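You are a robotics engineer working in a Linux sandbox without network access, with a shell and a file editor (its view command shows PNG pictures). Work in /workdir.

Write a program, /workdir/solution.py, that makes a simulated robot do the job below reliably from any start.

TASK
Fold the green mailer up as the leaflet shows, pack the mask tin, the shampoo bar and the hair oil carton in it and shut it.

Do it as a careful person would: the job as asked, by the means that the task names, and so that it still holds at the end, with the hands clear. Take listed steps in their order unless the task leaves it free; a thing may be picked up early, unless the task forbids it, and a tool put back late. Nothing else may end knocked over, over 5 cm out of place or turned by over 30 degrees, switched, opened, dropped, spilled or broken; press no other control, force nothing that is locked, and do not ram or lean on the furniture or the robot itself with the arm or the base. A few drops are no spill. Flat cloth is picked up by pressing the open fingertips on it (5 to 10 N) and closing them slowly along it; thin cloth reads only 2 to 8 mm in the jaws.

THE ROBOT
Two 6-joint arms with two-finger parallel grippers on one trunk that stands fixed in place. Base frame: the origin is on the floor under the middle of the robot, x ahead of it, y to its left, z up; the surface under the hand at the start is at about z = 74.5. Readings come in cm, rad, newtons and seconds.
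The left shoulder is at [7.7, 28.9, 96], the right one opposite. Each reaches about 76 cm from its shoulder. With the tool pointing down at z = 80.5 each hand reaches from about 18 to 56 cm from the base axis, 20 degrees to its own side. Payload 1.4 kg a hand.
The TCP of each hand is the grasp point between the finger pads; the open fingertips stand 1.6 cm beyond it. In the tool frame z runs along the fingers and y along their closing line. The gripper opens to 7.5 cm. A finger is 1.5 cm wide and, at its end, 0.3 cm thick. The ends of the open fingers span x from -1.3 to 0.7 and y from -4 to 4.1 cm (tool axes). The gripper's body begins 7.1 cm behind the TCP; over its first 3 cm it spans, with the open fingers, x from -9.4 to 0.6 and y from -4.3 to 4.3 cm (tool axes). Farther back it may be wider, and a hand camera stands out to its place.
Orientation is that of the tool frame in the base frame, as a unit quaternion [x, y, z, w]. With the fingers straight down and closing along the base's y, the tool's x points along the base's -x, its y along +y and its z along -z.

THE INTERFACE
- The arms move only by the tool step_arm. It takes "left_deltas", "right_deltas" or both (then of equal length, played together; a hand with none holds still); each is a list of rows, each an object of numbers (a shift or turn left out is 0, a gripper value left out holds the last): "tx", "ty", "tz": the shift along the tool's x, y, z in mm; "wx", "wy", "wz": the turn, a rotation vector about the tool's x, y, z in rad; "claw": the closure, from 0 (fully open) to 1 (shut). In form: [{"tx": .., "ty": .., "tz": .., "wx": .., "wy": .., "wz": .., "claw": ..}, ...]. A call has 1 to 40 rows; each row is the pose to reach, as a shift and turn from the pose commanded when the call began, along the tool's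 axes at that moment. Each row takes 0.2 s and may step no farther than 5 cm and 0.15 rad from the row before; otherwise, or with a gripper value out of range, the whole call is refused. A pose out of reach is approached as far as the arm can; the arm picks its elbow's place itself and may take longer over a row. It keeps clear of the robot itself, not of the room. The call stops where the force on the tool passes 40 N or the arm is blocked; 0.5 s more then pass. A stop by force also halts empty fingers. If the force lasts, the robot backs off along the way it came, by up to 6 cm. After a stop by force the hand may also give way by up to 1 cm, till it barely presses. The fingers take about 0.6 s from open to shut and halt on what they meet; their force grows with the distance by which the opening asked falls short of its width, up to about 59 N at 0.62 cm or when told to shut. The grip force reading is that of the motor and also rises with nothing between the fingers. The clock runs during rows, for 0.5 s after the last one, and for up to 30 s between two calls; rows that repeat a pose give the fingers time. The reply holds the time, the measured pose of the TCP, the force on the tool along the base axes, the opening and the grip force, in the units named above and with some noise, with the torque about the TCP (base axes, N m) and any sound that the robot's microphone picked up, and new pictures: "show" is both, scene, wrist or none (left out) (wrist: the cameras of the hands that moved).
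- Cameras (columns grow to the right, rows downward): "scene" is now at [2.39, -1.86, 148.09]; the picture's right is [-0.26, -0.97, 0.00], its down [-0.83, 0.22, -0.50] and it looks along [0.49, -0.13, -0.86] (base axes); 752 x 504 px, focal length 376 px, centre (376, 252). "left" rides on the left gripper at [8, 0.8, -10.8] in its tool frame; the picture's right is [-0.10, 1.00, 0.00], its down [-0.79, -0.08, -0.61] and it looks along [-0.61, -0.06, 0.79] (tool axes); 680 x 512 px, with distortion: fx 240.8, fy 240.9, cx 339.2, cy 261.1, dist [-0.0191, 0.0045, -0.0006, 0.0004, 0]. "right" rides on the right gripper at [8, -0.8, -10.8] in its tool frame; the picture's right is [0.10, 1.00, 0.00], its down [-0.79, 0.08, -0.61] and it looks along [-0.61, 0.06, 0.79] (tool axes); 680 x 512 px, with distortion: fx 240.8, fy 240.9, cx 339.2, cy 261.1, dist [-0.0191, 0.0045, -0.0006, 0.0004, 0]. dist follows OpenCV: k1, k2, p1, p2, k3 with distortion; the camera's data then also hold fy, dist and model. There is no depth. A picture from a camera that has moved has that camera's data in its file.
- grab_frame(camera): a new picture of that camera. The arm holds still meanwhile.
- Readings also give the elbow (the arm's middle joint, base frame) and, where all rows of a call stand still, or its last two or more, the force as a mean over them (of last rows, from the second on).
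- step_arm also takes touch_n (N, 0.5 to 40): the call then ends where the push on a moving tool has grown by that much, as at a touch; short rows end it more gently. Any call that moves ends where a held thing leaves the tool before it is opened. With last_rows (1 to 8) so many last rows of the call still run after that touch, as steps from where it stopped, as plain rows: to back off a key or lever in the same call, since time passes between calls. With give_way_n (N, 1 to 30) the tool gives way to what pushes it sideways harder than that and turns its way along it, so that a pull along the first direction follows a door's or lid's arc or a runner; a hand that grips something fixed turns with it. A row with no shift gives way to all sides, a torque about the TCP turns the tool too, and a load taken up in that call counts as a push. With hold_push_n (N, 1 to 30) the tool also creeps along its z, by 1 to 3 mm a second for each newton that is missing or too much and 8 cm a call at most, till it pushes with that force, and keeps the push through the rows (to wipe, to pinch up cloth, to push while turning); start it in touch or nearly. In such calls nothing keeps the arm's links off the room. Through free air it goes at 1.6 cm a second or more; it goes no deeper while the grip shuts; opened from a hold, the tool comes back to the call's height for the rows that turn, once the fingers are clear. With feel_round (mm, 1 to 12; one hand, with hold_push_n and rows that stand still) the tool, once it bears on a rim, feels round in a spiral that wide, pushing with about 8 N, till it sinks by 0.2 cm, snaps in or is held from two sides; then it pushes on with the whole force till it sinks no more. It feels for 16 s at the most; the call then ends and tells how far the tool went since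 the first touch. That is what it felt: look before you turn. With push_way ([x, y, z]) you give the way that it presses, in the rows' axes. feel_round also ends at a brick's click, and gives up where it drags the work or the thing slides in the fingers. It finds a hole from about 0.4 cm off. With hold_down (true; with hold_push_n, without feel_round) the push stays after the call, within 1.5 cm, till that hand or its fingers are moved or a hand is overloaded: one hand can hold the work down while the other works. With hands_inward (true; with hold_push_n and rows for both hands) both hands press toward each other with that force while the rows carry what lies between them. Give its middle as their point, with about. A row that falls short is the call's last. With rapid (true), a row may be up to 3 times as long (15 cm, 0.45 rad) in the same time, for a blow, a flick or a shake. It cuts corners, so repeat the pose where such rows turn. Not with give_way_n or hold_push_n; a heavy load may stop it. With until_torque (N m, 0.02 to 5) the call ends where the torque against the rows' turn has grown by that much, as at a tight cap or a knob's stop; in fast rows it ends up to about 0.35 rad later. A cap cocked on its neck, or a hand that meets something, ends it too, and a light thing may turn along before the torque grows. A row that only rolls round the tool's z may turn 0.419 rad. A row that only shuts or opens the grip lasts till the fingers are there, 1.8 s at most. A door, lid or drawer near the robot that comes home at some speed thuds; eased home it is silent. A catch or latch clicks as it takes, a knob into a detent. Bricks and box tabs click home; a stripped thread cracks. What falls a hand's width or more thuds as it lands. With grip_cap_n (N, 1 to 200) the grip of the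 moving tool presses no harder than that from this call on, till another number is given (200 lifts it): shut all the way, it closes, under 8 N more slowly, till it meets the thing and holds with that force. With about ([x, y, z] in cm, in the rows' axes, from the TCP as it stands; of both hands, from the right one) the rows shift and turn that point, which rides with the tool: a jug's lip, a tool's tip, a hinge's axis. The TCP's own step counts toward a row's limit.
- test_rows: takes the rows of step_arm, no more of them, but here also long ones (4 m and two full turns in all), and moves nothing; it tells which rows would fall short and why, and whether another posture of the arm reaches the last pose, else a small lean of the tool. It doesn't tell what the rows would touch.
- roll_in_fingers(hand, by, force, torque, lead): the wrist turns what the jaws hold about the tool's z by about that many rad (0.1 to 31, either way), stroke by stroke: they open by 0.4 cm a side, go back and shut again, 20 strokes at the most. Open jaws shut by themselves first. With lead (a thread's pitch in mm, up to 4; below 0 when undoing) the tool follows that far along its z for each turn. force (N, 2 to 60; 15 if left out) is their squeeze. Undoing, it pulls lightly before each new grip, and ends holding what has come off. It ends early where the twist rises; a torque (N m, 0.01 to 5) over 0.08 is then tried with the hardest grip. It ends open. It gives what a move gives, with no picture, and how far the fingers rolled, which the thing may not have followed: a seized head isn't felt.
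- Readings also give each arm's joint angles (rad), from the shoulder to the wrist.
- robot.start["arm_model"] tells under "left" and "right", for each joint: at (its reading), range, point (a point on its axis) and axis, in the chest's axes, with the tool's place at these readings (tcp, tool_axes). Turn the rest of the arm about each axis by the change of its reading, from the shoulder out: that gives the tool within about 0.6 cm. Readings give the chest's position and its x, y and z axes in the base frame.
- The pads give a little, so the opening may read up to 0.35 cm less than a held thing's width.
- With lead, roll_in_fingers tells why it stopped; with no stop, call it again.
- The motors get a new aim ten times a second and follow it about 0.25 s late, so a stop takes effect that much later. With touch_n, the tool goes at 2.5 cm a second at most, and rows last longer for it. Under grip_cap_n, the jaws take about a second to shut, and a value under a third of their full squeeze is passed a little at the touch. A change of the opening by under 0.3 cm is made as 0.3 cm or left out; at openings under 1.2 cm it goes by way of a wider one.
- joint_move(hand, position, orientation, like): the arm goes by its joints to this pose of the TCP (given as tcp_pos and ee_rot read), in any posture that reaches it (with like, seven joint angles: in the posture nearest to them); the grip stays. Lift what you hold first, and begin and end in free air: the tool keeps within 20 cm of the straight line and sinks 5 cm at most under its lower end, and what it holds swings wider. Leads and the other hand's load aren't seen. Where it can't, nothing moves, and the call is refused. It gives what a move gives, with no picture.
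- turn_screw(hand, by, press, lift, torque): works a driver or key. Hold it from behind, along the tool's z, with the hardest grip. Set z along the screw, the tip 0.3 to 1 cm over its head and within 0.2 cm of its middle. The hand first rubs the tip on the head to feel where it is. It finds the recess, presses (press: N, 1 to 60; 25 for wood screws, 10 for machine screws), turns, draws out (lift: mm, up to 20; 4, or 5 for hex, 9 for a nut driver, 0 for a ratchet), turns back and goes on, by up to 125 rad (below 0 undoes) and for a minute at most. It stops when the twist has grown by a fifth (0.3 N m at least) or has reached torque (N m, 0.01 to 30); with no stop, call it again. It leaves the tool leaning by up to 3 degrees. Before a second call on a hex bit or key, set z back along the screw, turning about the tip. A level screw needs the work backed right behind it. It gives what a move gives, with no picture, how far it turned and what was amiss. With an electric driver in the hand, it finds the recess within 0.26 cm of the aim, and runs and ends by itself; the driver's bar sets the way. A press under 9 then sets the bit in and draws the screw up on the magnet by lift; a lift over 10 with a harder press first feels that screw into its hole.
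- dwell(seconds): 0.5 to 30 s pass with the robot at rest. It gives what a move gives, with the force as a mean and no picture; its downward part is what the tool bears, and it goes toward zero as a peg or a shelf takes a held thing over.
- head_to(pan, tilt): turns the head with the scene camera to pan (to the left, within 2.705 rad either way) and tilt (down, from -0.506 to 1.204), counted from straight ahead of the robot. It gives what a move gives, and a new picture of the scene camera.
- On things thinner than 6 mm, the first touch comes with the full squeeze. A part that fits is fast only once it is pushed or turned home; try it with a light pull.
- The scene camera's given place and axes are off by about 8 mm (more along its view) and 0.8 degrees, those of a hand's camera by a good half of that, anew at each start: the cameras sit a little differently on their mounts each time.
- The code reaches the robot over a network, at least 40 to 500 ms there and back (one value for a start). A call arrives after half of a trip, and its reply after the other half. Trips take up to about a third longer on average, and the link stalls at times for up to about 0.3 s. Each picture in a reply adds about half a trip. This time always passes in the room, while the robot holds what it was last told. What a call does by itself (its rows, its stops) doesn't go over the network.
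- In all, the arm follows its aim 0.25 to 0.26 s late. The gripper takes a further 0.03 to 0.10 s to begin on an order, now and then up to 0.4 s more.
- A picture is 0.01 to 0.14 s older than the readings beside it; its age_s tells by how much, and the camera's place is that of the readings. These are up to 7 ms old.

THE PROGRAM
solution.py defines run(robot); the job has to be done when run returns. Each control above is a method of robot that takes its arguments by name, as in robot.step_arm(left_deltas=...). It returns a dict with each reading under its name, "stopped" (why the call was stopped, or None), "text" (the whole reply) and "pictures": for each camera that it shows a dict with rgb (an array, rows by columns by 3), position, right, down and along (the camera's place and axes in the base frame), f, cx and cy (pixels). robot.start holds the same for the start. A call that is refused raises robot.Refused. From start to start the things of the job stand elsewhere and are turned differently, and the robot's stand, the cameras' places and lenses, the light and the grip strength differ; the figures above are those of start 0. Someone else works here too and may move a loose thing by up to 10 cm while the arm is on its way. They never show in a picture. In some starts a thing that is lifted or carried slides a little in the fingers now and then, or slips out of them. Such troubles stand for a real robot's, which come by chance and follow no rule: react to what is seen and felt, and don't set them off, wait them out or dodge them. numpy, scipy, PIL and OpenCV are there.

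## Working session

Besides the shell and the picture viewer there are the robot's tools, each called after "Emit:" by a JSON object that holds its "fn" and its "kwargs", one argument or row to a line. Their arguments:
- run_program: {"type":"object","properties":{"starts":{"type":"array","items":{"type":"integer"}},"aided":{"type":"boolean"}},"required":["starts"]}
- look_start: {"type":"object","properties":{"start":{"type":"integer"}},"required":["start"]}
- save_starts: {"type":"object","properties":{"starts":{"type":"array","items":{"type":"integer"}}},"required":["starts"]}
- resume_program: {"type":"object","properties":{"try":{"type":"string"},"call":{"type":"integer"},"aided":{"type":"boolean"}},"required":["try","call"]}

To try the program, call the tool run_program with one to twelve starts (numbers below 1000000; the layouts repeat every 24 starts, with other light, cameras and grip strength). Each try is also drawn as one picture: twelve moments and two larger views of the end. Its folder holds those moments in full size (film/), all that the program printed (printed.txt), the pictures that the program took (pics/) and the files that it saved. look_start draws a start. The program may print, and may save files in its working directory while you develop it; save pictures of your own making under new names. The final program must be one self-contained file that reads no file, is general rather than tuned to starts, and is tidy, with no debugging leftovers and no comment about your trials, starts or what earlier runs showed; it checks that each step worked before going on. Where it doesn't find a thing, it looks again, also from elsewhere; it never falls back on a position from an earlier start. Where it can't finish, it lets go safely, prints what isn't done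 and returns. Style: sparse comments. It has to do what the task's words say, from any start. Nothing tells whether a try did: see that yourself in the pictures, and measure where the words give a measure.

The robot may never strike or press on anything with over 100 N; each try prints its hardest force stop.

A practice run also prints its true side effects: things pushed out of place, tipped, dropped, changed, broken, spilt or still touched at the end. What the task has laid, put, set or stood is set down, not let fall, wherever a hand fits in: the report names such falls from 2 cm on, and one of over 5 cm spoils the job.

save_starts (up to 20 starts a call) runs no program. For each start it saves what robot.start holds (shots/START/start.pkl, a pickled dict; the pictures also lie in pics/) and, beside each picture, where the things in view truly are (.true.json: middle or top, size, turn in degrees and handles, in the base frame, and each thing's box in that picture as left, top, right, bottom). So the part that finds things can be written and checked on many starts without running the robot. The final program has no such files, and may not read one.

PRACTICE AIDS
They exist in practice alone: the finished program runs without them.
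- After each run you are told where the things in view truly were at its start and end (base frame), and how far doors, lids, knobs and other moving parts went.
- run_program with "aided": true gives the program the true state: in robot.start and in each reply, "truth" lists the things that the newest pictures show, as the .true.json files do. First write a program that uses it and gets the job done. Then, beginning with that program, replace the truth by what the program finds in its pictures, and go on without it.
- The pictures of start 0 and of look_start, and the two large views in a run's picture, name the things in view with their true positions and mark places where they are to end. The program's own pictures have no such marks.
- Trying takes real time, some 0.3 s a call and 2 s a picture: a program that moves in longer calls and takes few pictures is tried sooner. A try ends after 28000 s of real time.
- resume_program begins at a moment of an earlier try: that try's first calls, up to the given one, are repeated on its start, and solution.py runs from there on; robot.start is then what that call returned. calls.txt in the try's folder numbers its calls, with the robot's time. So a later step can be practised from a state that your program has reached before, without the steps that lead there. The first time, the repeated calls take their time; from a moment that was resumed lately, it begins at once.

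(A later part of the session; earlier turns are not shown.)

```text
truly, at the start (base frame, cm): green mailer middle [36.0, 4.7, 74.6], turned -114.0 degrees; mask tin middle [34.1, -28.0, 75.7], turned -47.0 degrees; green mailer inside top [36.4, 4.6, 74.8], turned -114.0 degrees; shampoo bar middle [43.5, 33.7, 75.5], turned 55.0 degrees; hair oil carton middle [31.3, 34.4, 75.6], turned -137.0 degrees; green mailer right outer wall middle [30.8, -7.2, 74.6], turned to -0.0 degrees (shut 90.0, open 0.0); green mailer right wall top middle [29.4, -10.4, 74.6], turned to 0.0 degrees (shut 90.0, open 0.0); green mailer right front ear middle [23.2, -2.8, 74.6], turned to -0.0 degrees (shut 90.0, open 0.0); green mailer right inner wall middle [28.0, -13.5, 74.6], turned to 0.0 degrees (shut 90.0, open 0.0); green mailer right back ear middle [39.1, -9.7, 74.6], turned to 0.0 degrees (shut 90.0, open 0.0); green mailer front wall middle [27.9, 8.3, 74.6], turned to 0.0 degrees (shut 90.0, open 0.0); green mailer left front ear middle [32.8, 19.2, 74.6], turned to -0.0 degrees (shut 90.0, open 0.0); green mailer back wall middle [44.1, 1.2, 74.6], turned to -0.0 degrees (shut 90.0, open 0.0); green mailer left wall top middle [42.6, 19.9, 74.6], turned to 0.0 degrees (shut 90.0, open 0.0); green mailer left outer wall middle [41.2, 16.7, 74.6], turned to -0.0 degrees (shut 90.0, open 0.0); green mailer left inner wall middle [44.0, 23.0, 74.6], turned to 0.0 degrees (shut 90.0, open 0.0)
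truly, at the end (base frame, cm): green mailer left wall top middle [41.0, 9.9, 80.9], turned to 90.5 degrees (shut 90.0, open 0.0); green mailer right wall top middle [41.3, -9.2, 81.0], turned to 90.4 degrees (shut 90.0, open 0.0); green mailer left outer wall middle [41.0, 10.2, 77.8], turned to 89.6 degrees (shut 90.0, open 0.0); green mailer right outer wall middle [41.3, -9.5, 77.8], turned to 89.6 degrees (shut 90.0, open 0.0); green mailer left lid wing middle [41.1, 9.0, 78.4], turned to 90.6 degrees (shut 90.0, open 0.0); green mailer left inner wall middle [41.0, 9.5, 77.8], turned to 88.8 degrees (shut 90.0, open 0.0); green mailer right lid wing middle [41.3, -8.2, 78.4], turned to 94.0 degrees (shut 90.0, open 0.0); green mailer right inner wall middle [41.3, -8.8, 77.8], turned to 88.9 degrees (shut 90.0, open 0.0); green mailer lid middle [41.2, 0.4, 80.7], turned to 91.2 degrees (shut 90.0, open 0.0); green mailer front wall middle [35.5, 0.3, 77.8], turned to 89.2 degrees (shut 90.0, open 0.0); green mailer back wall middle [46.7, 0.4, 77.8], turned to 91.2 degrees (shut 90.0, open 0.0)
truly, parts that move: green mailer right outer wall turns from 90 (shut) to 0 (open) degrees: -0 at the start, -0 to 90.4 on the way, 89.6 at the end; green mailer right wall top turns from 90 (shut) to 0 (open) degrees: 0 at the start, -0.1 to 98 on the way, 90.4 at the end; green mailer right front ear turns from 90 (shut) to 0 (open) degrees: -0 at the start, -0.1 to 159 on the way, 89.5 at the end; green mailer right inner wall turns from 90 (shut) to 0 (open) degrees: 0 at the start, 0 to 105.4 on the way, 88.9 at the end; green mailer right back ear turns from 90 (shut) to 0 (open) degrees: 0 at the start, -1.9 to 151.7 on the way, 89.5 at the end; green mailer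 front wall turns from 90 (shut) to 0 (open) degrees: 0 at the start, 0 to 103.5 on the way, 89.2 at the end; green mailer left front ear turns from 90 (shut) to 0 (open) degrees: -0 at the start, -0 to 158.2 on the way, 89.5 at the end; green mailer back wall turns from 90 (shut) to 0 (open) degrees: -0 at the start, -0.3 to 135.4 on the way, 91.2 at the end

start 43: the program ran to its end; ended at 1460 s after 586 calls; force stops 0; side effects: none; picture: runs/071_start43/film.png
truly, at the start (base frame, cm): green mailer middle [46.1, -0.7, 74.6], turned -76.0 degrees; mask tin middle [65.2, -27.9, 75.7], turned 84.0 degrees; green mailer inside top [46.5, -0.6, 74.8], turned -76.0 degrees; shampoo bar middle [36.1, 26.1, 75.5], turned 105.0 degrees; hair oil carton middle [75.9, 14.9, 75.6], turned 178.0 degrees; green mailer left front ear middle [34.9, 8.9, 74.6], turned to -0.0 degrees (shut 90.0, open 0.0); green mailer right front ear middle [40.5, -14.4, 74.6], turned to -0.0 degrees (shut 90.0, open 0.0); green mailer front wall middle [37.6, -2.8, 74.6], turned to 0.0 degrees (shut 90.0, open 0.0); green mailer left wall top middle [42.3, 15.3, 74.6], turned to 0.0 degrees (shut 90.0, open 0.0); green mailer left outer wall middle [43.1, 11.9, 74.6], turned to -0.0 degrees (shut 90.0, open 0.0); green mailer left inner wall middle [41.5, 18.6, 74.6], turned to 0.0 degrees (shut 90.0, open 0.0); green mailer right outer wall middle [49.2, -13.4, 74.6], turned to -0.0 degrees (shut 90.0, open 0.0); green mailer right wall top middle [50.0, -16.7, 74.6], turned to 0.0 degrees (shut 90.0, open 0.0); green mailer left back ear middle [51.8, 13.0, 74.6], turned to 0.0 degrees (shut 90.0, open 0.0); green mailer right inner wall middle [50.8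, -20.1, 74.6], turned to 0.0 degrees (shut 90.0, open 0.0); green mailer back wall middle [54.7, 1.3, 74.6], turned to -0.0 degrees (shut 90.0, open 0.0)
truly, at the end (base frame, cm): green mailer right wall top middle [43.0, -8.6, 81.0], turned to 90.1 degrees (shut 90.0, open 0.0); green mailer left wall top middle [42.8, 10.4, 80.9], turned to 90.9 degrees (shut 90.0, open 0.0); green mailer right outer wall middle [43.0, -8.9, 77.8], turned to 89.6 degrees (shut 90.0, open 0.0); green mailer left outer wall middle [42.8, 10.8, 77.8], turned to 89.6 degrees (shut 90.0, open 0.0); green mailer right lid wing middle [43.0, -7.8, 78.4], turned to 89.8 degrees (shut 90.0, open 0.0); green mailer right inner wall middle [43.0, -8.2, 77.9], turned to 89.2 degrees (shut 90.0, open 0.0); green mailer left lid wing middle [42.9, 9.4, 78.4], turned to 94.4 degrees (shut 90.0, open 0.0); green mailer left inner wall middle [42.8, 10.0, 77.8], turned to 88.5 degrees (shut 90.0, open 0.0); green mailer lid middle [42.9, 0.9, 80.7], turned to 91.2 degrees (shut 90.0, open 0.0); green mailer front wall middle [37.2, 0.9, 77.8], turned to 89.2 degrees (shut 90.0, open 0.0); green mailer back wall middle [48.5, 0.9, 77.8], turned to 91.2 degrees (shut 90.0, open 0.0)
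truly, parts that move: green mailer left front ear turns from 90 (shut) to 0 (open) degrees: -0 at the start, -0 to 158.4 on the way, 89.5 at the end; green mailer right front ear turns from 90 (shut) to 0 (open) degrees: -0 at the start, -0 to 158.9 on the way, 89.5 at the end; green mailer front wall turns from 90 (shut) to 0 (open) degrees: 0 at the start, 0 to 102.9 on the way, 89.2 at the end; green mailer left wall top turns from 90 (shut) to 0 (open) degrees: 0 at the start, 0 to 98.1 on the way, 90.9 at the end; green mailer left outer wall turns from 90 (shut) to 0 (open) degrees: -0 at the start, -0 to 90.4 on the way, 89.6 at the end; green mailer left inner wall turns from 90 (shut) to 0 (open) degrees: 0 at the start, 0 to 104.7 on the way, 88.5 at the end; green mailer right outer wall turns from 90 (shut) to 0 (open) degrees: -0 at the start, -0 to 90.4 on the way, 89.6 at the end; green mailer right wall top turns from 90 (shut) to 0 (open) degrees: 0 at the start, -0.2 to 98.2 on the way, 90.1 at the end

start 36: the program ran to its end; ended at 1361 s after 584 calls; force stops 0; side effects: none; picture: runs/071_start36/film.png
truly, at the start (base frame, cm): green mailer middle [39.8, -6.8, 74.6], turned -137.0 degrees; mask tin middle [37.5, -36.4, 75.7], turned 110.0 degrees; green mailer inside top [40.1, -7.1, 74.8], turned -137.0 degrees; shampoo bar middle [30.3, 17.2, 75.5], turned 12.0 degrees; hair oil carton middle [43.0, 27.8, 75.6], turned -85.0 degrees; green mailer right back ear middle [36.8, -21.3, 74.6], turned to 0.0 degrees (shut 90.0, open 0.0); green mailer right outer wall middle [30.2, -15.6, 74.6], turned to -0.0 degrees (shut 90.0, open 0.0); green mailer right wall top middle [27.7, -18.0, 74.6], turned to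 0.0 degrees (shut 90.0, open 0.0); green mailer right inner wall middle [25.1, -20.3, 74.6], turned to 0.0 degrees (shut 90.0, open 0.0); green mailer right lid wing middle [43.5, -27.1, 74.6], turned to 0.0 degrees (shut 90.0, open 0.0); green mailer back wall middle [45.8, -13.3, 74.6], turned to -0.0 degrees (shut 90.0, open 0.0); green mailer right front ear middle [25.1, -8.5, 74.6], turned to -0.0 degrees (shut 90.0, open 0.0); green mailer lid middle [51.6, -19.6, 74.6], turned to -0.0 degrees (shut 90.0, open 0.0); green mailer front wall middle [33.9, -0.3, 74.6], turned to 0.0 degrees (shut 90.0, open 0.0); green mailer left front ear middle [42.8, 7.7, 74.6], turned to -0.0 degrees (shut 90.0, open 0.0); green mailer tuck flap middle [57.2, -25.7, 74.6], turned to -0.0 degrees (shut 90.0, open 0.0)
truly, at the end (base frame, cm): green mailer left wall top middle [40.4, 9.5, 80.9], turned to 90.6 degrees (shut 90.0, open 0.0); green mailer right wall top middle [40.8, -9.5, 80.9], turned to 91.0 degrees (shut 90.0, open 0.0); green mailer left outer wall middle [40.4, 9.8, 77.8], turned to 89.6 degrees (shut 90.0, open 0.0); green mailer left lid wing middle [40.5, 8.6, 78.4], turned to 92.3 degrees (shut 90.0, open 0.0); green mailer left inner wall middle [40.4, 9.1, 77.8], turned to 88.8 degrees (shut 90.0, open 0.0); green mailer right outer wall middle [40.8, -9.9, 77.8], turned to 89.6 degrees (shut 90.0, open 0.0); green mailer right lid wing middle [40.9, -8.5, 78.4], turned to 95.0 degrees (shut 90.0, open 0.0); green mailer right inner wall middle [40.8, -9.2, 77.8], turned to 88.3 degrees (shut 90.0, open 0.0); green mailer lid middle [40.6, 0.0, 80.7], turned to 91.2 degrees (shut 90.0, open 0.0); green mailer front wall middle [34.9, -0.1, 77.8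], turned to 89.2 degrees (shut 90.0, open 0.0); green mailer back wall middle [46.2, 0.1, 77.8], turned to 91.2 degrees (shut 90.0, open 0.0)
truly, parts that move: green mailer right back ear turns from 90 (shut) to 0 (open) degrees: 0 at the start, -2 to 153.8 on the way, 89.5 at the end; green mailer right outer wall turns from 90 (shut) to 0 (open) degrees: -0 at the start, -0 to 90.4 on the way, 89.6 at the end; green mailer right wall top turns from 90 (shut) to 0 (open) degrees: 0 at the start, -0.2 to 98.1 on the way, 91 at the end; green mailer right inner wall turns from 90 (shut) to 0 (open) degrees: 0 at the start, 0 to 104.8 on the way, 88.3 at the end; green mailer right lid wing turns from 90 (shut) to 0 (open) degrees: 0 at the start, 0 to 162.6 on the way, 95 at the end; green mailer back wall turns from 90 (shut) to 0 (open) degrees: -0 at the start, -0.2 to 135.4 on the way, 91.2 at the end; green mailer right front ear turns from 90 (shut) to 0 (open) degrees: -0 at the start, -0 to 159.2 on the way, 89.5 at the end; green mailer lid turns from 90 (shut) to 0 (open) degrees: -0 at the start, -11.4 to 91.2 on the way, 91.2 at the end

start 40: the program ran to its end; ended at 1308 s after 533 calls; force stops 0; side effects: none; picture: runs/071_start40/film.png
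truly, at the start (base frame, cm): green mailer middle [36.3, -6.9, 74.6], turned -26.0 degrees; mask tin middle [26.1, -22.7, 75.7], turned -88.0 degrees; green mailer inside top [36.5, -6.5, 74.8], turned -26.0 degrees; shampoo bar middle [36.5, 32.2, 75.5], turned 129.0 degrees; hair oil carton middle [52.9, 36.6, 75.6], turned -48.0 degrees; green mailer left lid wing middle [34.0, 13.7, 74.6], turned to 0.0 degrees (shut 90.0, open 0.0); green mailer tuck flap middle [47.5, 16.3, 74.6], turned to -0.0 degrees (shut 90.0, open 0.0); green mailer lid middle [43.9, 8.8, 74.6], turned to -0.0 degrees (shut 90.0, open 0.0); green mailer left back ear middle [29.3, 6.2, 74.6], turned to 0.0 degrees (shut 90.0, open 0.0); green mailer left front ear middle [21.8, -9.4, 74.6], turned to -0.0 degrees (shut 90.0, open 0.0); green mailer left outer wall middle [24.6, -1.2, 74.6], turned to -0.0 degrees (shut 90.0, open 0.0); green mailer left wall top middle [21.5, 0.3, 74.6], turned to -0.0 degrees (shut 90.0, open 0.0); green mailer front wall middle [32.5, -14.8, 74.6], turned to 0.0 degrees (shut 90.0, open 0.0); green mailer back wall middle [40.2, 1.1, 74.6], turned to -0.0 degrees (shut 90.0, open 0.0); green mailer left inner wall middle [18.4, 1.8, 74.6], turned to -0.0 degrees (shut 90.0, open 0.0); green mailer right lid wing middle [53.9, 4.1, 74.6], turned to 0.0 degrees (shut 90.0, open 0.0)
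truly, at the end (base frame, cm): green mailer left wall top middle [41.3, 12.0, 80.9], turned to 90.9 degrees (shut 90.0, open 0.0); green mailer left outer wall middle [41.3, 12.3, 77.8], turned to 89.6 degrees (shut 90.0, open 0.0); green mailer left lid wing middle [41.3, 11.2, 78.4], turned to 89.0 degrees (shut 90.0, open 0.0); green mailer right wall top middle [40.2, -7.0, 81.0], turned to 90.1 degrees (shut 90.0, open 0.0); green mailer left inner wall middle [41.3, 11.6, 77.8], turned to 88.5 degrees (shut 90.0, open 0.0); green mailer right outer wall middle [40.2, -7.4, 77.8], turned to 89.6 degrees (shut 90.0, open 0.0); green mailer right lid wing middle [40.3, -6.2, 78.4], turned to 90.1 degrees (shut 90.0, open 0.0); green mailer right inner wall middle [40.2, -6.6, 77.9], turned to 89.3 degrees (shut 90.0, open 0.0); green mailer lid middle [40.8, 2.5, 80.7], turned to 91.2 degrees (shut 90.0, open 0.0); green mailer front wall middle [35.1, 2.8, 77.8], turned to 89.2 degrees (shut 90.0, open 0.0); green mailer back wall middle [46.3, 2.2, 77.8], turned to 91.2 degrees (shut 90.0, open 0.0)
truly, parts that move: green mailer left lid wing turns from 90 (shut) to 0 (open) degrees: 0 at the start, 0 to 161.2 on the way, 89 at the end; green mailer tuck flap turns from 90 (shut) to 0 (open) degrees: -0 at the start, -0.8 to 132.3 on the way, 88.4 at the end; green mailer lid turns from 90 (shut) to 0 (open) degrees: -0 at the start, -11.6 to 91.2 on the way, 91.2 at the end; green mailer left back ear turns from 90 (shut) to 0 (open) degrees: 0 at the start, -1.4 to 144.5 on the way, 89.5 at the end; green mailer left front ear turns from 90 (shut) to 0 (open) degrees: -0 at the start, -0 to 160.3 on the way, 89.5 at the end; green mailer left outer wall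 turns from 90 (shut) to 0 (open) degrees: -0 at the start, -0 to 90.4 on the way, 89.6 at the end; green mailer left wall top turns from 90 (shut) to 0 (open) degrees: -0 at the start, -0 to 98 on the way, 90.9 at the end; green mailer front wall turns from 90 (shut) to 0 (open) degrees: 0 at the start, 0 to 103.2 on the way, 89.2 at the end

start 44: the program ran to its end; ended at 1022 s after 397 calls; force stops 0; side effects: none; picture: runs/071_start44/film.png
truly, at the start (base frame, cm): green mailer middle [45.3, -9.3, 74.6], turned -178.0 degrees; mask tin middle [45.7, -48.8, 75.7], turned -178.0 degrees; green mailer inside top [45.3, -9.7, 74.8], turned -178.0 degrees; shampoo bar middle [52.6, 21.5, 75.5], turned 30.0 degrees; hair oil carton middle [36.5, 28.7, 75.6], turned 93.0 degrees; green mailer right back ear middle [33.7, -18.4, 74.6], turned to 0.0 degrees (shut 90.0, open 0.0); green mailer right lid wing middle [35.0, -27.2, 74.6], turned to 0.0 degrees (shut 90.0, open 0.0); green mailer right outer wall middle [32.3, -9.8, 74.6], turned to -0.0 degrees (shut 90.0, open 0.0); green mailer back wall middle [45.6, -18.1, 74.6], turned to -0.0 degrees (shut 90.0, open 0.0); green mailer right wall top middle [28.8, -10.0, 74.6], turned to 0.0 degrees (shut 90.0, open 0.0); green mailer right inner wall middle [25.4, -10.1, 74.6], turned to 0.0 degrees (shut 90.0, open 0.0); green mailer lid middle [46.0, -26.7, 74.6], turned to -0.0 degrees (shut 90.0, open 0.0); green mailer right front ear middle [32.9, -1.1, 74.6], turned to -0.0 degrees (shut 90.0, open 0.0); green mailer front wall middle [44.9, -0.5, 74.6], turned to 0.0 degrees (shut 90.0, open 0.0); green mailer tuck flap middle [46.4, -35.0, 74.6], turned to -0.0 degrees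 (shut 90.0, open 0.0); green mailer left back ear middle [57.6, -17.4, 74.6], turned to 0.0 degrees (shut 90.0, open 0.0)
truly, at the end (base frame, cm): green mailer middle [40.6, -7.7, 74.6], turned -2.0 degrees; mask tin middle [45.7, -48.8, 75.7], turned -178.0 degrees; green mailer inside top [40.6, -7.3, 74.8], turned -2.0 degrees; shampoo bar middle [59.3, 27.6, 75.5], turned 89.0 degrees; hair oil carton middle [47.7, 42.7, 75.6], turned 108.0 degrees; green mailer left front ear middle [28.3, -15.8, 74.8], turned to 0.0 degrees (shut 90.0, open 0.0); green mailer tuck flap middle [41.6, 18.0, 74.7], turned to 0.1 degrees (shut 90.0, open 0.0); green mailer front wall middle [40.3, -16.4, 74.8], turned to 2.7 degrees (shut 90.0, open 0.0); green mailer left lid wing middle [30.3, 10.2, 74.7], turned to -0.0 degrees (shut 90.0, open 0.0); green mailer lid middle [41.3, 9.8, 74.7], turned to -0.0 degrees (shut 90.0, open 0.0); green mailer left outer wall middle [27.6, -7.1, 74.7], turned to 0.0 degrees (shut 90.0, open 0.0); green mailer left wall top middle [24.1, -7.0, 74.7], turned to -0.0 degrees (shut 90.0, open 0.0); green mailer left inner wall middle [20.7, -6.9, 74.7], turned to 0.0 degrees (shut 90.0, open 0.0); green mailer right front ear middle [52.3, -16.8, 74.8], turned to 0.0 degrees (shut 90.0, open 0.0); green mailer left back ear middle [29.0, 1.5, 74.7], turned to 0.0 degrees (shut 90.0, open 0.0); green mailer back wall middle [41.0, 1.2, 74.7], turned to 0.0 degrees (shut 90.0, open 0.0)
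truly, parts that move: green mailer right back ear turns from 90 (shut) to 0 (open) degrees: 0 at the start, 0 to 0.1 on the way, 0.1 at the end; green mailer right lid wing turns from 90 (shut) to 0 (open) degrees: 0 at the start, 0 to 0.2 on the way, 0.1 at the end; green mailer right outer wall turns from 90 (shut) to 0 (open) degrees: -0 at the start, -0 to 0.1 on the way, 0 at the end; green mailer back wall turns from 90 (shut) to 0 (open) degrees: -0 at the start, -0 to -0 on the way, 0 at the end; green mailer right wall top turns from 90 (shut) to 0 (open) degrees: 0 at the start, -0.2 to 0 on the way, -0.2 at the end; green mailer right inner wall turns from 90 (shut) to 0 (open) degrees: 0 at the start, 0 to 0.2 on the way, 0.1 at the end; green mailer lid turns from 90 (shut) to 0 (open) degrees: -0 at the start, -0 to 0.1 on the way, -0 at the end; green mailer right front ear turns from 90 (shut) to 0 (open) degrees: -0 at the start, -0 to 0.1 on the way, 0 at the end

start 23: the program ran to its end; ended at 1353 s after 586 calls; force stops 0; side effects: none; picture: runs/071_start23/film.png
truly, at the start (base frame, cm): green mailer middle [45.0, 4.2, 74.6], turned -54.0 degrees; mask tin middle [31.1, -28.7, 75.7], turned 175.0 degrees; green mailer inside top [45.3, 4.4, 74.8], turned -54.0 degrees; shampoo bar middle [40.7, 36.1, 75.5], turned 9.0 degrees; hair oil carton middle [49.2, 36.9, 75.6], turned -15.0 degrees; green mailer left inner wall middle [33.3, 20.3, 74.6], turned to 0.0 degrees (shut 90.0, open 0.0); green mailer front wall middle [37.9, -1.0, 74.6], turned to 0.0 degrees (shut 90.0, open 0.0); green mailer left wall top middle [35.3, 17.5, 74.6], turned to 0.0 degrees (shut 90.0, open 0.0); green mailer left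 back ear middle [45.0, 19.0, 74.6], turned to 0.0 degrees (shut 90.0, open 0.0); green mailer left front ear middle [31.0, 8.8, 74.6], turned to -0.0 degrees (shut 90.0, open 0.0); green mailer left outer wall middle [37.4, 14.7, 74.6], turned to -0.0 degrees (shut 90.0, open 0.0); green mailer left lid wing middle [52.7, 23.4, 74.6], turned to 0.0 degrees (shut 90.0, open 0.0); green mailer right front ear middle [45.1, -10.6, 74.6], turned to -0.0 degrees (shut 90.0, open 0.0); green mailer right outer wall middle [52.7, -6.3, 74.6], turned to -0.0 degrees (shut 90.0, open 0.0); green mailer back wall middle [52.2, 9.4, 74.6], turned to -0.0 degrees (shut 90.0, open 0.0); green mailer lid middle [59.1, 14.4, 74.6], turned to -0.0 degrees (shut 90.0, open 0.0)
truly, at the end (base frame, cm): green mailer left wall top middle [42.1, 12.1, 80.9], turned to 90.7 degrees (shut 90.0, open 0.0); green mailer left outer wall middle [42.1, 12.4, 77.8], turned to 89.6 degrees (shut 90.0, open 0.0); green mailer left lid wing middle [42.2, 11.1, 78.4], turned to 93.5 degrees (shut 90.0, open 0.0); green mailer left inner wall middle [42.1, 11.7, 77.8], turned to 88.7 degrees (shut 90.0, open 0.0); green mailer right wall top middle [42.0, -6.9, 81.0], turned to 89.7 degrees (shut 90.0, open 0.0); green mailer lid middle [42.1, 2.6, 80.7], turned to 91.2 degrees (shut 90.0, open 0.0); green mailer right outer wall middle [42.0, -7.3, 77.8], turned to 89.6 degrees (shut 90.0, open 0.0); green mailer right inner wall middle [42.0, -6.5, 77.9], turned to 89.7 degrees (shut 90.0, open 0.0); green mailer right lid wing middle [42.1, -5.9, 78.4], turned to 94.9 degrees (shut 90.0, open 0.0); green mailer front wall middle [36.4, 2.6, 77.8], turned to 89.2 degrees (shut 90.0, open 0.0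); green mailer back wall middle [47.6, 2.6, 77.8], turned to 91.2 degrees (shut 90.0, open 0.0)
truly, parts that move: green mailer left inner wall turns from 90 (shut) to 0 (open) degrees: 0 at the start, 0 to 100.1 on the way, 88.7 at the end; green mailer front wall turns from 90 (shut) to 0 (open) degrees: 0 at the start, 0 to 104 on the way, 89.2 at the end; green mailer left wall top turns from 90 (shut) to 0 (open) degrees: 0 at the start, 0 to 98.1 on the way, 90.7 at the end; green mailer left back ear turns from 90 (shut) to 0 (open) degrees: 0 at the start, -3.8 to 146.9 on the way, 89.5 at the end; green mailer left front ear turns from 90 (shut) to 0 (open) degrees: -0 at the start, -0 to 160.2 on the way, 89.5 at the end; green mailer left outer wall turns from 90 (shut) to 0 (open) degrees: -0 at the start, -0 to 90.4 on the way, 89.6 at the end; green mailer left lid wing turns from 90 (shut) to 0 (open) degrees: 0 at the start, 0 to 158.3 on the way, 93.5 at the end; green mailer right front ear turns from 90 (shut) to 0 (open) degrees: -0 at the start, -0 to 158.5 on the way, 89.5 at the end
Trying to set the mask tin aside: the mask tin is not where it was.

start 25: the program ran to its end; ended at 1395 s after 567 calls; force stops 0; side effects: none; picture: runs/071_start25/film.png
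truly, at the start (base frame, cm): green mailer middle [46.8, 2.9, 74.6], turned 42.0 degrees; mask tin middle [46.9, -21.1, 75.7], turned 101.0 degrees; green mailer inside top [46.5, 3.2, 74.8], turned 42.0 degrees; shampoo bar middle [33.3, 39.8, 75.5], turned -21.0 degrees; hair oil carton middle [54.7, 26.0, 75.6], turned -73.0 degrees; green mailer lid middle [35.0, 15.8, 74.6], turned to -0.0 degrees (shut 90.0, open 0.0); green mailer tuck flap middle [29.4, 21.9, 74.6], turned to -0.0 degrees (shut 90.0, open 0.0); green mailer right lid wing middle [43.1, 23.2, 74.6], turned to 0.0 degrees (shut 90.0, open 0.0); green mailer back wall middle [40.8, 9.4, 74.6], turned to -0.0 degrees (shut 90.0, open 0.0); green mailer left lid wing middle [26.8, 8.4, 74.6], turned to 0.0 degrees (shut 90.0, open 0.0); green mailer left inner wall middle [32.1, -10.5, 74.6], turned to 0.0 degrees (shut 90.0, open 0.0); green mailer right back ear middle [49.8, 17.4, 74.6], turned to 0.0 degrees (shut 90.0, open 0.0); green mailer left wall top middle [34.6, -8.2, 74.6], turned to 0.0 degrees (shut 90.0, open 0.0); green mailer left back ear middle [32.1, 1.2, 74.6], turned to 0.0 degrees (shut 90.0, open 0.0); green mailer left outer wall middle [37.2, -5.9, 74.6], turned to -0.0 degrees (shut 90.0, open 0.0); green mailer left front ear middle [43.7, -11.6, 74.6], turned to -0.0 degrees (shut 90.0, open 0.0)
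truly, at the end (base frame, cm): green mailer left wall top middle [41.2, 12.2, 81.0], turned to 90.4 degrees (shut 90.0, open 0.0); green mailer left outer wall middle [41.2, 12.6, 77.8], turned to 89.6 degrees (shut 90.0, open 0.0); green mailer left lid wing middle [41.3, 11.4, 78.4], turned to 91.5 degrees (shut 90.0, open 0.0); green mailer left inner wall middle [41.2, 11.9, 77.8], turned to 88.9 degrees (shut 90.0, open 0.0); green mailer right wall top middle [40.2, -6.8, 80.9], turned to 90.5 degrees (shut 90.0, open 0.0); green mailer right outer wall middle [40.2, -7.1, 77.8], turned to 89.6 degrees (shut 90.0, open 0.0); green mailer right lid wing middle [40.4, -5.9, 78.4], turned to 91.0 degrees (shut 90.0, open 0.0); green mailer right inner wall middle [40.2, -6.4, 77.8], turned to 88.9 degrees (shut 90.0, open 0.0); green mailer lid middle [40.7, 2.7, 80.7], turned to 91.3 degrees (shut 90.0, open 0.0); green mailer front wall middle [35.0, 3.0, 77.8], turned to 89.3 degrees (shut 90.0, open 0.0)
truly, parts that move: green mailer lid turns from 90 (shut) to 0 (open) degrees: -0 at the start, -11.2 to 91.3 on the way, 91.3 at the end; green mailer tuck flap turns from 90 (shut) to 0 (open) degrees: -0 at the start, -0 to 133 on the way, 88.3 at the end; green mailer right lid wing turns from 90 (shut) to 0 (open) degrees: 0 at the start, 0 to 158.5 on the way, 91 at the end; green mailer back wall turns from 90 (shut) to 0 (open) degrees: -0 at the start, -0.2 to 136 on the way, 91.1 at the end; green mailer left lid wing turns from 90 (shut) to 0 (open) degrees: 0 at the start, -0.2 to 153.8 on the way, 91.5 at the end; green mailer left inner wall turns from 90 (shut) to 0 (open) degrees: 0 at the start, 0 to 106.7 on the way, 88.9 at the end; green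 mailer right back ear turns from 90 (shut) to 0 (open) degrees: 0 at the start, -2.9 to 151 on the way, 89.5 at the end; green mailer left wall top turns from 90 (shut) to 0 (open) degrees: 0 at the start, 0 to 97.9 on the way, 90.4 at the end

start 27: the program ran to its end; ended at 1346 s after 573 calls; force stops 0; side effects: none; picture: runs/071_start27/film.png
truly, at the start (base frame, cm): green mailer middle [42.5, 5.7, 74.6], turned -83.0 degrees; mask tin middle [48.1, -30.6, 75.7], turned 18.0 degrees; green mailer inside top [42.9, 5.7, 74.8], turned -83.0 degrees; shampoo bar middle [56.0, 26.2, 75.5], turned -172.0 degrees; hair oil carton middle [40.7, 35.6, 75.6], turned 131.0 degrees; green mailer left front ear middle [32.4, 16.5, 74.6], turned to -0.0 degrees (shut 90.0, open 0.0); green mailer left wall top middle [40.5, 22.0, 74.6], turned to 0.0 degrees (shut 90.0, open 0.0); green mailer left inner wall middle [40.0, 25.4, 74.6], turned to 0.0 degrees (shut 90.0, open 0.0); green mailer left outer wall middle [40.9, 18.6, 74.6], turned to -0.0 degrees (shut 90.0, open 0.0); green mailer right front ear middle [35.4, -7.3, 74.6], turned to -0.0 degrees (shut 90.0, open 0.0); green mailer front wall middle [33.8, 4.6, 74.6], turned to 0.0 degrees (shut 90.0, open 0.0); green mailer left back ear middle [49.6, 18.7, 74.6], turned to 0.0 degrees (shut 90.0, open 0.0); green mailer right outer wall middle [44.2, -7.2, 74.6], turned to -0.0 degrees (shut 90.0, open 0.0); green mailer right wall top middle [44.6, -10.7, 74.6], turned to 0.0 degrees (shut 90.0, open 0.0); green mailer right inner wall middle [45.0, -14.1, 74.6], turned to 0.0 degrees (shut 90.0, open 0.0); green mailer back wall middle [51.3, 6.8, 74.6], turned to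 -0.0 degrees (shut 90.0, open 0.0)
truly, at the end (base frame, cm): green mailer left wall top middle [41.6, 11.2, 81.0], turned to 90.0 degrees (shut 90.0, open 0.0); green mailer right wall top middle [42.1, -7.8, 81.0], turned to 90.2 degrees (shut 90.0, open 0.0); green mailer left outer wall middle [41.6, 11.5, 77.8], turned to 89.6 degrees (shut 90.0, open 0.0); green mailer left lid wing middle [41.7, 10.2, 78.4], turned to 94.1 degrees (shut 90.0, open 0.0); green mailer right outer wall middle [42.1, -8.2, 77.8], turned to 89.6 degrees (shut 90.0, open 0.0); green mailer left inner wall middle [41.6, 10.8, 77.9], turned to 89.3 degrees (shut 90.0, open 0.0); green mailer right lid wing middle [42.1, -6.8, 78.4], turned to 95.3 degrees (shut 90.0, open 0.0); green mailer right inner wall middle [42.1, -7.4, 77.9], turned to 89.2 degrees (shut 90.0, open 0.0); green mailer lid middle [41.9, 1.7, 80.7], turned to 91.2 degrees (shut 90.0, open 0.0); green mailer front wall middle [36.2, 1.6, 77.8], turned to 89.2 degrees (shut 90.0, open 0.0); green mailer back wall middle [47.4, 1.8, 77.8], turned to 91.2 degrees (shut 90.0, open 0.0)
truly, parts that move: green mailer left front ear turns from 90 (shut) to 0 (open) degrees: -0 at the start, -0 to 159.3 on the way, 89.5 at the end; green mailer left wall top turns from 90 (shut) to 0 (open) degrees: 0 at the start, 0 to 98 on the way, 90 at the end; green mailer left inner wall turns from 90 (shut) to 0 (open) degrees: 0 at the start, 0 to 107.4 on the way, 89.3 at the end; green mailer left outer wall turns from 90 (shut) to 0 (open) degrees: -0 at the start, -0 to 90.4 on the way, 89.6 at the end; green mailer right front ear turns from 90 (shut) to 0 (open) degrees: -0 at the start, -0 to 160.6 on the way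, 89.5 at the end; green mailer front wall turns from 90 (shut) to 0 (open) degrees: 0 at the start, 0 to 103.7 on the way, 89.2 at the end; green mailer left back ear turns from 90 (shut) to 0 (open) degrees: 0 at the start, -3.3 to 148.1 on the way, 89.5 at the end; green mailer right outer wall turns from 90 (shut) to 0 (open) degrees: -0 at the start, -0 to 90.4 on the way, 89.6 at the end

start 33: the program ran to its end; ended at 1477 s after 616 calls; force stops 0; side effects: none; picture: runs/071_start33/film.png
truly, at the start (base frame, cm): green mailer middle [48.8, -10.5, 74.6], turned -141.0 degrees; mask tin middle [33.9, -40.1, 75.7], turned 163.0 degrees; green mailer inside top [49.1, -10.8, 74.8], turned -141.0 degrees; shampoo bar middle [43.7, 17.5, 75.5], turned 42.0 degrees; hair oil carton middle [48.0, 28.3, 75.6], turned 104.0 degrees; green mailer right wall top middle [36.1, -20.9, 74.6], turned to 0.0 degrees (shut 90.0, open 0.0); green mailer right inner wall middle [33.4, -23.1, 74.6], turned to 0.0 degrees (shut 90.0, open 0.0); green mailer right outer wall middle [38.8, -18.7, 74.6], turned to -0.0 degrees (shut 90.0, open 0.0); green mailer right front ear middle [34.1, -11.4, 74.6], turned to -0.0 degrees (shut 90.0, open 0.0); green mailer right back ear middle [45.0, -24.8, 74.6], turned to 0.0 degrees (shut 90.0, open 0.0); green mailer front wall middle [43.3, -3.7, 74.6], turned to 0.0 degrees (shut 90.0, open 0.0); green mailer right lid wing middle [51.4, -31.0, 74.6], turned to 0.0 degrees (shut 90.0, open 0.0); green mailer back wall middle [54.4, -17.3, 74.6], turned to -0.0 degrees (shut 90.0, open 0.0); green mailer left front ear middle [52.6, 3.8, 74.6], turned to -0.0 degrees (shut 90.0, open 0.0); green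 mailer lid middle [59.9, -24.0, 74.6], turned to -0.0 degrees (shut 90.0, open 0.0); green mailer left outer wall middle [58.9, -2.3, 74.6], turned to -0.0 degrees (shut 90.0, open 0.0)
truly, at the end (base frame, cm): green mailer right wall top middle [43.0, -9.5, 81.0], turned to 90.3 degrees (shut 90.0, open 0.0); green mailer left wall top middle [42.7, 9.5, 80.9], turned to 91.0 degrees (shut 90.0, open 0.0); green mailer right outer wall middle [43.0, -9.8, 77.8], turned to 89.6 degrees (shut 90.0, open 0.0); green mailer left outer wall middle [42.6, 9.9, 77.8], turned to 89.6 degrees (shut 90.0, open 0.0); green mailer right lid wing middle [43.1, -8.6, 78.4], turned to 91.7 degrees (shut 90.0, open 0.0); green mailer right inner wall middle [43.0, -9.1, 77.8], turned to 89.1 degrees (shut 90.0, open 0.0); green mailer left lid wing middle [42.8, 8.5, 78.4], turned to 94.5 degrees (shut 90.0, open 0.0); green mailer left inner wall middle [42.7, 9.2, 77.8], turned to 88.4 degrees (shut 90.0, open 0.0); green mailer lid middle [42.9, 0.0, 80.7], turned to 91.2 degrees (shut 90.0, open 0.0); green mailer front wall middle [37.1, -0.1, 77.8], turned to 89.2 degrees (shut 90.0, open 0.0); green mailer back wall middle [48.4, 0.1, 77.8], turned to 91.2 degrees (shut 90.0, open 0.0)
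truly, parts that move: green mailer right wall top turns from 90 (shut) to 0 (open) degrees: 0 at the start, -0.2 to 98.4 on the way, 90.3 at the end; green mailer right inner wall turns from 90 (shut) to 0 (open) degrees: 0 at the start, 0 to 105.9 on the way, 89.1 at the end; green mailer right outer wall turns from 90 (shut) to 0 (open) degrees: -0 at the start, -0 to 90.4 on the way, 89.6 at the end; green mailer right front ear turns from 90 (shut) to 0 (open) degrees: -0 at the start, -0 to 159 on the way, 89.5 at the end; green mailer right back ear turns from 90 (shut) to 0 (open) degrees: 0 at the start, -2.6 to 150.7 on the way, 89.5 at the end; green mailer front wall turns from 90 (shut) to 0 (open) degrees: 0 at the start, 0 to 101.4 on the way, 89.2 at the end; green mailer right lid wing turns from 90 (shut) to 0 (open) degrees: 0 at the start, 0 to 155.1 on the way, 91.7 at the end; green mailer back wall turns from 90 (shut) to 0 (open) degrees: -0 at the start, -0.3 to 135.8 on the way, 91.2 at the end
Trying to pack the hair oil carton: the hair oil carton has been moved.
```

```bash
cd /workdir && cp -r dev bak/dev_071 && ./sm 071 && ./lg 071 44 | cut -c1-400 | tail -16
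```

```text
start23: 22 steps; VISION FAIL mask tin rec 8 1 None [ 33.12 -37.08 75.7 ] tilt 0;TROUBLE the mask tin is not where it was ['set_aside:1752', 'carry:1682', 'confirm_thing:1670'];FINISHED 1352.3 586;
start25: 21 steps; STOP 1170.6 call 476 logged:2142>fold_wing:1795 stopped in row 21 (right hand): the held thing left the tool; the commanded pose is now th;STOP 1238.0 call 498 logged:2142>fold_wing:1795 stopped in row 22 (left hand): the held thing left the tool; the commanded pose is now the;FINISHED 1394.0 567;
start27: 22 steps; FINISHED 1345.0 573;
start32: 22 steps; STOP 815.6 call 353 fold_side:1520>lock_side:1497 stopped in row 5 (right hand): the force on the tool passed its limit at 40 N (the reading;TROUBLE stopped in row 5 (right hand): the force on the tool passed its limit at 40 N (the readings are from ['fold_side:1520', 'lock_side:1497', 'go:940']; obs31 q0.74 [43.5 0.5] -90 POSE ERR 0.2 lid=3/-0 RFE=99/90 RBE=70 RWT=12/70 RIW=127/108 RLW=5/0;STOP 1127.2 call 491 logged:2142>fold_wing:1795 stopped in row 21 (right hand): the held thing left the tool; the commanded pose is now th;FINISHED 1321.3 581;
start33: 24 steps; TROUBLE the hair oil carton has been moved ['pack:1763', 'carry:1682', 'confirm_thing:1673'];FINISHED 1476.2 616;
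start35: 18 steps; STOP 960.4 call 418 logged:2142>fold_wing:1795 stopped in row 21 (right hand): the held thing left the tool; the commanded pose is now th;STOP 1019.5 call 440 logged:2142>fold_wing:1795 stopped in row 21 (left hand): the held thing left the tool; the commanded pose is now the;FINISHED 1151.7 508;
start36: 23 steps; STOP 1219.9 call 515 logged:2142>fold_wing:1795 stopped in row 21 (left hand): the held thing left the tool; the commanded pose is now the;STOP 1221.2 call 516 logged:2142>fold_wing:1795 stopped in row 1 (left hand): the held thing left the tool; the commanded pose is now the ;FINISHED 1360.2 584;
start38: 22 steps; STOP 274.8 call 166 slide_blank:1197>drag:1167 stopped in row 3 (left hand): the force on the tool passed its limit at 40 N (the readings;TROUBLE stopped in row 3 (left hand): the force on the tool passed its limit at 40 N (the readings are from ['move_mailer:1353', 'slide_blank:1197', 'drag:1167'];FINISHED 1304.8 582;
start40: 20 steps; FINISHED 1306.9 533;
start41: 21 steps; STOP 1175.9 call 473 logged:2142>fold_wing:1795 stopped in row 21 (right hand): the held thing left the tool; the commanded pose is now th;FINISHED 1383.6 563;
start43: 24 steps; FINISHED 1458.9 586;
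start44: 18 steps; FAILED 1020.9 ['guarded:2170', 'fold_tray:1968', 'until:1950'] Trouble('it was not possible to lift the front wall');
== bring the mailer to its place 217.7 cp 136 | obs12 q0.98 [43.8 -6.5] -130;
== bring the mailer to its place 260.1 cp 150 | obs13 q0.98 [45.3 -6.1] -90;
== bring the mailer to its place 297.1 cp 162 | obs14 q0.99 [45.1 -3.8] -48;
== bring the mailer to its place 342.4 cp 174 | obs15 q0.99 [42.7 -2.1] -15;
== bring the mailer to its place 393.1 cp 186 | obs16 q0.99 [42.3 -4.5] -7;
== bring the mailer to its place 435.0 cp 197 | obs17 q0.98 [41.9 -6.3] -2;
== lift the front wall 468.9 cp 208 | obs18 q0.97 [41.9 -6.4] -2;
== lift the front wall 521.1 cp 226 | obs19 q0.98 [41.9 -6.4] -2;
== lift the front wall 575.7 cp 245 | obs20 q0.98 [41.9 -6.5] -2;
== lift the front wall 628.8 cp 264 | obs21 q0.98 [41.9 -6.5] -2;
== lift the front wall 683.7 cp 283 | obs22 q0.98 [41.9 -6.5] -2;
== lift the front wall 740.6 cp 302 | obs23 q0.98 [41.9 -6.6] -2;
== lift the front wall 797.1 cp 321 | obs24 q0.98 [41.9 -6.6] -2;
== lift the front wall 853.6 cp 340 | obs25 q0.98 [41.9 -6.7] -2;
== lift the front wall 908.6 cp 359 | obs26 q0.98 [41.9 -6.7] -2 FW=3;
== lift the front wall 965.6 cp 378 | obs27 q0.98 [41.9 -6.9] -2;FAILED 1020.9 ['guarded:2170', 'fold_tray:1968', 'until:1950'] Trouble('it was not possible to lift the front wall');
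```

```bash
cd /workdir && awk '/cp 208/{p=1} /cp 245/{p=0} p' runs/071_start44/moves.txt | grep -v "travel\|park" | sed 's/logged:[0-9]*>//' | cut -c1-170; echo; for s in 35 36 40; do awk '/== lift the front/{p=1} /== fold the back/{p=0} p' runs/071_start$s/moves.txt | grep "lift_front_wall:12[5-9]" | grep -v "travel\|lift_off" | sed 's/logged:[0-9]*>//' | cut -c1-170 | sed -n 3,5p; done; grep -c "== lift" runs/071_start*/log.txt runs/069_start*/log.txt | tr '\n' ' '
```

```text
== lift the front wall 468.9 cp 208
  212 482.8 lift_front_wall:1248 l 2 [45.  -3.4 75.8] err [-0.2 -0.2 -0. ] F [0. 0. 0.] read [-4.  3.  2.] w 0.0
  213 486.8 lift_front_wall:1249 l 15 [45.  -3.4 75. ] err [-0.1 -0.3 -0.1] F [  0.  -5. -18.] read [-2.  6. 20.] w 0.0
  214 488.2 lift_front_wall:1251 r 3 [ 44.2 -18.4  75.5] err [ 0.1 -0.  -0.1] F [-0.  0. -0.] read [ 1. -1.  1.] w 1.5
  215 492.6 lift_front_wall:1252 r 17 [ 44.5 -18.1  74.6] err [ 0.1  0.1 -0.1] F [ 1. 14. -5.] read [  4. -14.   3.] w 1.6
  216 495.3 lift_front_wall:1253 r 9 [ 44.5 -17.5  77.4] err [0.2 7.7 1.5] F [1. 1. 1.] read [1. 1. 1.] w 1.5
  217 499.6 lift_front_wall:1254 r 16 [ 44.4 -19.4  76.4] err [-0.3 -0.  -0.1] F [ 0. -0.  1.] read [-5. -1.  1.] w 1.5
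  218 501.3 lift_front_wall:1255 r 5 [ 44.4 -19.1  75.7] err [-0. -0.  0.] F [-0. -0.  0.] read [ 1. -0.  2.] w 2.5
  219 507.4 lift_front_wall:1256 r 25 [ 44.7 -12.4  79.6] err [0.2 2.  1.1] F [-0. -0. -0.] read [ 2.  0. -0.] w 2.5
  220 510.7 lift_front_wall:1258 r 12 [ 44.5 -18.1  85. ] err [-0.1  0.1 -0. ] F [-0. -1.  1.] read [ 0. -1. -1.] w 2.5
  221 513.1 lift_front_wall:1259>lift_off:1234 l 7 [45.  -3.4 81. ] err [ 0.1  0.1 -0.1] F [-0. -0.  0.] read [-6.  3. -0.] w 0.0
      obs18 q0.97 [41.9 -6.4] -2
== lift the front wall 521.1 cp 226
  231 538.5 lift_front_wall:1248 l 2 [45.  -3.5 75.8] err [ 0.  -0.1 -0. ] F [ 0. -0.  0.] read [-0. -0.  2.] w 0.0
  232 542.6 lift_front_wall:1249 l 15 [45.  -3.5 75. ] err [-0.1 -0.2 -0.2] F [  0.  -5. -18.] read [-3.  7. 20.] w 0.0
  233 544.0 lift_front_wall:1251 r 3 [ 44.6 -19.6  75.3] err [-0.1  0.   0. ] F [0. 0. 0.] read [-1. -1.  1.] w 1.5
  234 548.3 lift_front_wall:1252 r 17 [ 44.5 -18.2  74.6] err [-0.  -0.  -0.2] F [ 1. 14. -5.] read [ -1. -14.   6.] w 1.6
  235 551.0 lift_front_wall:1253 r 9 [ 44.5 -17.5  77.4] err [0.3 7.6 1.4] F [1. 1. 1.] read [-6. -2.  1.] w 1.5
  236 555.1 lift_front_wall:1254 r 16 [ 44.4 -19.4  76.4] err [-0.3 -0.2 -0.1] F [0. 0. 0.] read [-4. -1.  0.] w 1.5
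  237 556.9 lift_front_wall:1255 r 5 [ 44.4 -19.2  75.7] err [0.1 0.1 0. ] F [-0. -0. -0.] read [2. 0. 2.] w 2.5
  238 562.9 lift_front_wall:1256 r 25 [ 44.7 -12.4  79.6] err [0.2 1.9 1. ] F [-0. -0. -0.] read [ 3. -0. -1.] w 2.5
  239 566.1 lift_front_wall:1258 r 12 [ 44.5 -18.1  85. ] err [-0.  -0.  -0.1] F [-0.  0. -1.] read [ 2. -0. -3.] w 2.5
  240 568.3 lift_front_wall:1259>lift_off:1234 l 7 [45.  -3.5 81. ] err [ 0.1 -0.   0.1] F [-0.  0. -0.] read [ 1. -1. -1.] w 0.0
      obs19 q0.98 [41.9 -6.4] -2

  131 223.2 lift_front_wall:1253 r 10 [ 45.7 -17.4  77.4] err [-0.2 -0.4 -0.6] F [ 0. 14.  0.] read [  0. -16.  -2.] w 1.62
  132 227.3 lift_front_wall:1254 r 16 [ 45.7 -19.3  76.4] err [-0.2 -0.  -0.1] F [0. 0. 1.] read [ 5.  3. -2.] w 1.5
  133 228.9 lift_front_wall:1255 r 5 [ 45.7 -19.1  75.7] err [0.  0.  0.1] F [ 0.  0. -0.] read [3. 1. 0.] w 2.5
  212 414.3 lift_front_wall:1253 r 9 [ 42.9 -18.1  77.4] err [-0.  -0.2 -0.4] F [ 0. 14. -0.] read [ -0. -13.  -2.] w 1.63
  213 418.4 lift_front_wall:1254 r 16 [ 42.9 -20.   76.4] err [ 0.  -0.3 -0.1] F [-0.  0.  1.] read [ 1.  1. -1.] w 1.52
  214 420.1 lift_front_wall:1255 r 5 [ 42.9 -19.8  75.7] err [-0.   0.  -0.1] F [-0. -0.  0.] read [0. 1. 1.] w 2.52
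  161 323.0 lift_front_wall:1253 r 9 [ 44.5 -16.1  77.4] err [0.1 2.7 0.2] F [ 0. 10. -2.] read [ 0. -3. -2.] w 1.51
  162 327.2 lift_front_wall:1254 r 16 [ 44.4 -18.   76.4] err [-0.1 -0.1 -0.1] F [ 0. -0.  0.] read [ 1. -0.  0.] w 1.51
  163 329.1 lift_front_wall:1255 r 5 [ 44.4 -17.7  75.7] err [-0.1 -0.1 -0. ] F [ 0.  0. -0.] read [1. 1. 2.] w 2.51
runs/071_start23/log.txt:1 runs/071_start25/log.txt:1 runs/071_start27/log.txt:1 runs/071_start32/log.txt:1 runs/071_start33/log.txt:1 runs/071_start35/log.txt:1 runs/071_start36/log.txt:1 runs/071_start38/log.txt:1 runs/071_start40/log.txt:1 runs/071_start41/log.txt:1 runs/071_start43/log.txt:1 runs/071_start44/log.txt:10 runs/069_start10/log.txt:1 runs/069_start11/log.txt:0 runs/069_start13/log.txt:1 runs/069_start14/log.txt:0 runs/069_start17/log.txt:0 runs/069_start18/log.txt:1 runs/069_start21/log.txt:1 runs/069_start22/log.txt:2 runs/069_start4/log.txt:1 runs/069_start6/log.txt:1 runs/069_start7/log.txt:1 runs/069_start8/log.txt:0 
```

```bash
cd /workdir && grep -B9 -A2 "^STOP 274" runs/071_start38/moves.txt | cut -c1-170; grep -B7 -A3 "^STOP 815" runs/071_start32/moves.txt | cut -c1-170
```

```text
  160 257.9 slide_blank:1195>travel:901 l 12 [53.9  3.4 79.8] err [ 0.1 -0.5  0.2] F [ 1. -0. -2.] read [ 5. -2. -1.] w 0.0
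  161 259.1 slide_blank:1195>travel:896 r 1 [ 49. -35.  96.] err [ 0.1 -0.2 -0.1] F [-0.  0.  1.] read [-0.  0.  0.] w 0.0
  162 261.8 slide_blank:1195>travel:901 r 9 [ 40.2 -29.3  79.8] err [-0.   0.  -0.3] F [-0. -0.  2.] read [ 1. -0.  0.] w 0.0
  164 263.4 slide_blank:1197>drag:1166 l 3 [53.9  3.4 75.6] err [-0.2 -0.3 -0. ] F [-0.  0.  0.] read [ 2. -1. -0.] w 0.0
  164 263.4 slide_blank:1197>drag:1166 r 3 [ 40.2 -29.3  75.6] err [-0.1  0.  -0.1] F [-0. -0.  2.] read [-1. -0.  1.] w 0.0
  165 273.6 slide_blank:1197>drag:1167 l 40 [39.2 12.2 74.8] err [ 0.4 -0.  -0. ] F [-3.  0. -6.] read [ 4. -1.  5.] w 0.0
  165 273.6 slide_blank:1197>drag:1167 r 40 [ 56.6 -18.6  74.8] err [-0.6 -0.5  0.1] F [ 4.  3. -9.] read [-4. -3.  7.] w 0.0
  166 274.8 slide_blank:1197>drag:1167 l 15 [33.5 11.9 74.8] err [ 5.4  0.4 -0.1] F [ -2.  -2. -30.] read [-3.  1.  1.] w 0.0
  166 274.8 slide_blank:1197>drag:1167 r 15 [ 60.4 -11.2  74.8] err [-3.7 -7.2  0.4] F [ 5.  6. -8.] read [3. 0. 0.] w 0.0
STOP 274.8 call 166 slide_blank:1197>drag:1167 stopped in row 3 (left hand): the force on the tool passed its limit at 40 N (the readings
TROUBLE stopped in row 3 (left hand): the force on the tool passed its limit at 40 N (the readings are from  ['move_mailer:1353', 'slide_blank:1197', 'drag:1167']
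  167 275.6 attempt:1934>let_go:1904 l 1 [38.5 12.4 74.5] err [-0.1 -0.2  0. ] F [ 0.  0. -0.] read [ 3. -1. -0.] w 1.49
  345 792.8 fold_side:1519>roll_side:1480 l 7 [37.9  9.1 82.3] err [ 0.1  0.2 -0. ] F [-1.  1. -4.] read [-1.  5.  7.] w 0.89
  346 799.3 fold_side:1519>roll_side:1481 r 24 [42.  -7.9 86.3] err [-0.3  0.  -0.2] F [ 0.  1. -1.] read [-2. -3.  1.] w 0.41
  347 800.3 fold_side:1519>roll_side:1482 l 2 [37.9  9.6 82.4] err [ 0.1  0.1 -0. ] F [-1.  0. -7.] read [ 3. -3.  6.] w 0.85
      obs27 q0.88 [42.7  0.1] -91 RFE=110/90 ROW=90 RWT=13 RIW=12
  351 810.0 fold_side:1519>roll_side:1484 r 23 [42.1 -6.6 76.8] err [ 0.  -0.   0.1] F [-0. -1. -1.] read [-0.  2.  2.] w 3.48
  352 814.0 fold_side:1520>lock_side:1495 r 15 [38.9 -8.5 81.6] err [-0.3  0.2  0.1] F [  2.  -0. -10.] read [-1. -0. 11.] w 3.18
  353 815.6 fold_side:1520>lock_side:1497 r 7 [38.9 -9.1 81.6] err [0.2 0.5 0.7] F [  2.  -0. -15.] read [ 1.  0. -1.] w 1.04
STOP 815.6 call 353 fold_side:1520>lock_side:1497 stopped in row 5 (right hand): the force on the tool passed its limit at 40 N (the reading
TROUBLE stopped in row 5 (right hand): the force on the tool passed its limit at 40 N (the readings are from ['fold_side:1520', 'lock_side:1497', 'go:940']
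  354 817.0 attempt:1934>let_go:1904 l 1 [43.9 10.1 75.7] err [-0.3 -0.3 -0.1] F [-0.  1.  1.] read [ 0. -1. -0.] w 2.33
  355 818.3 attempt:1934>let_go:1904 r 1 [45.6 -8.8 76.3] err [-0.1  0.  -0. ] F [ 0. -0.  0.] read [1. 0. 0.] w 2.52
```

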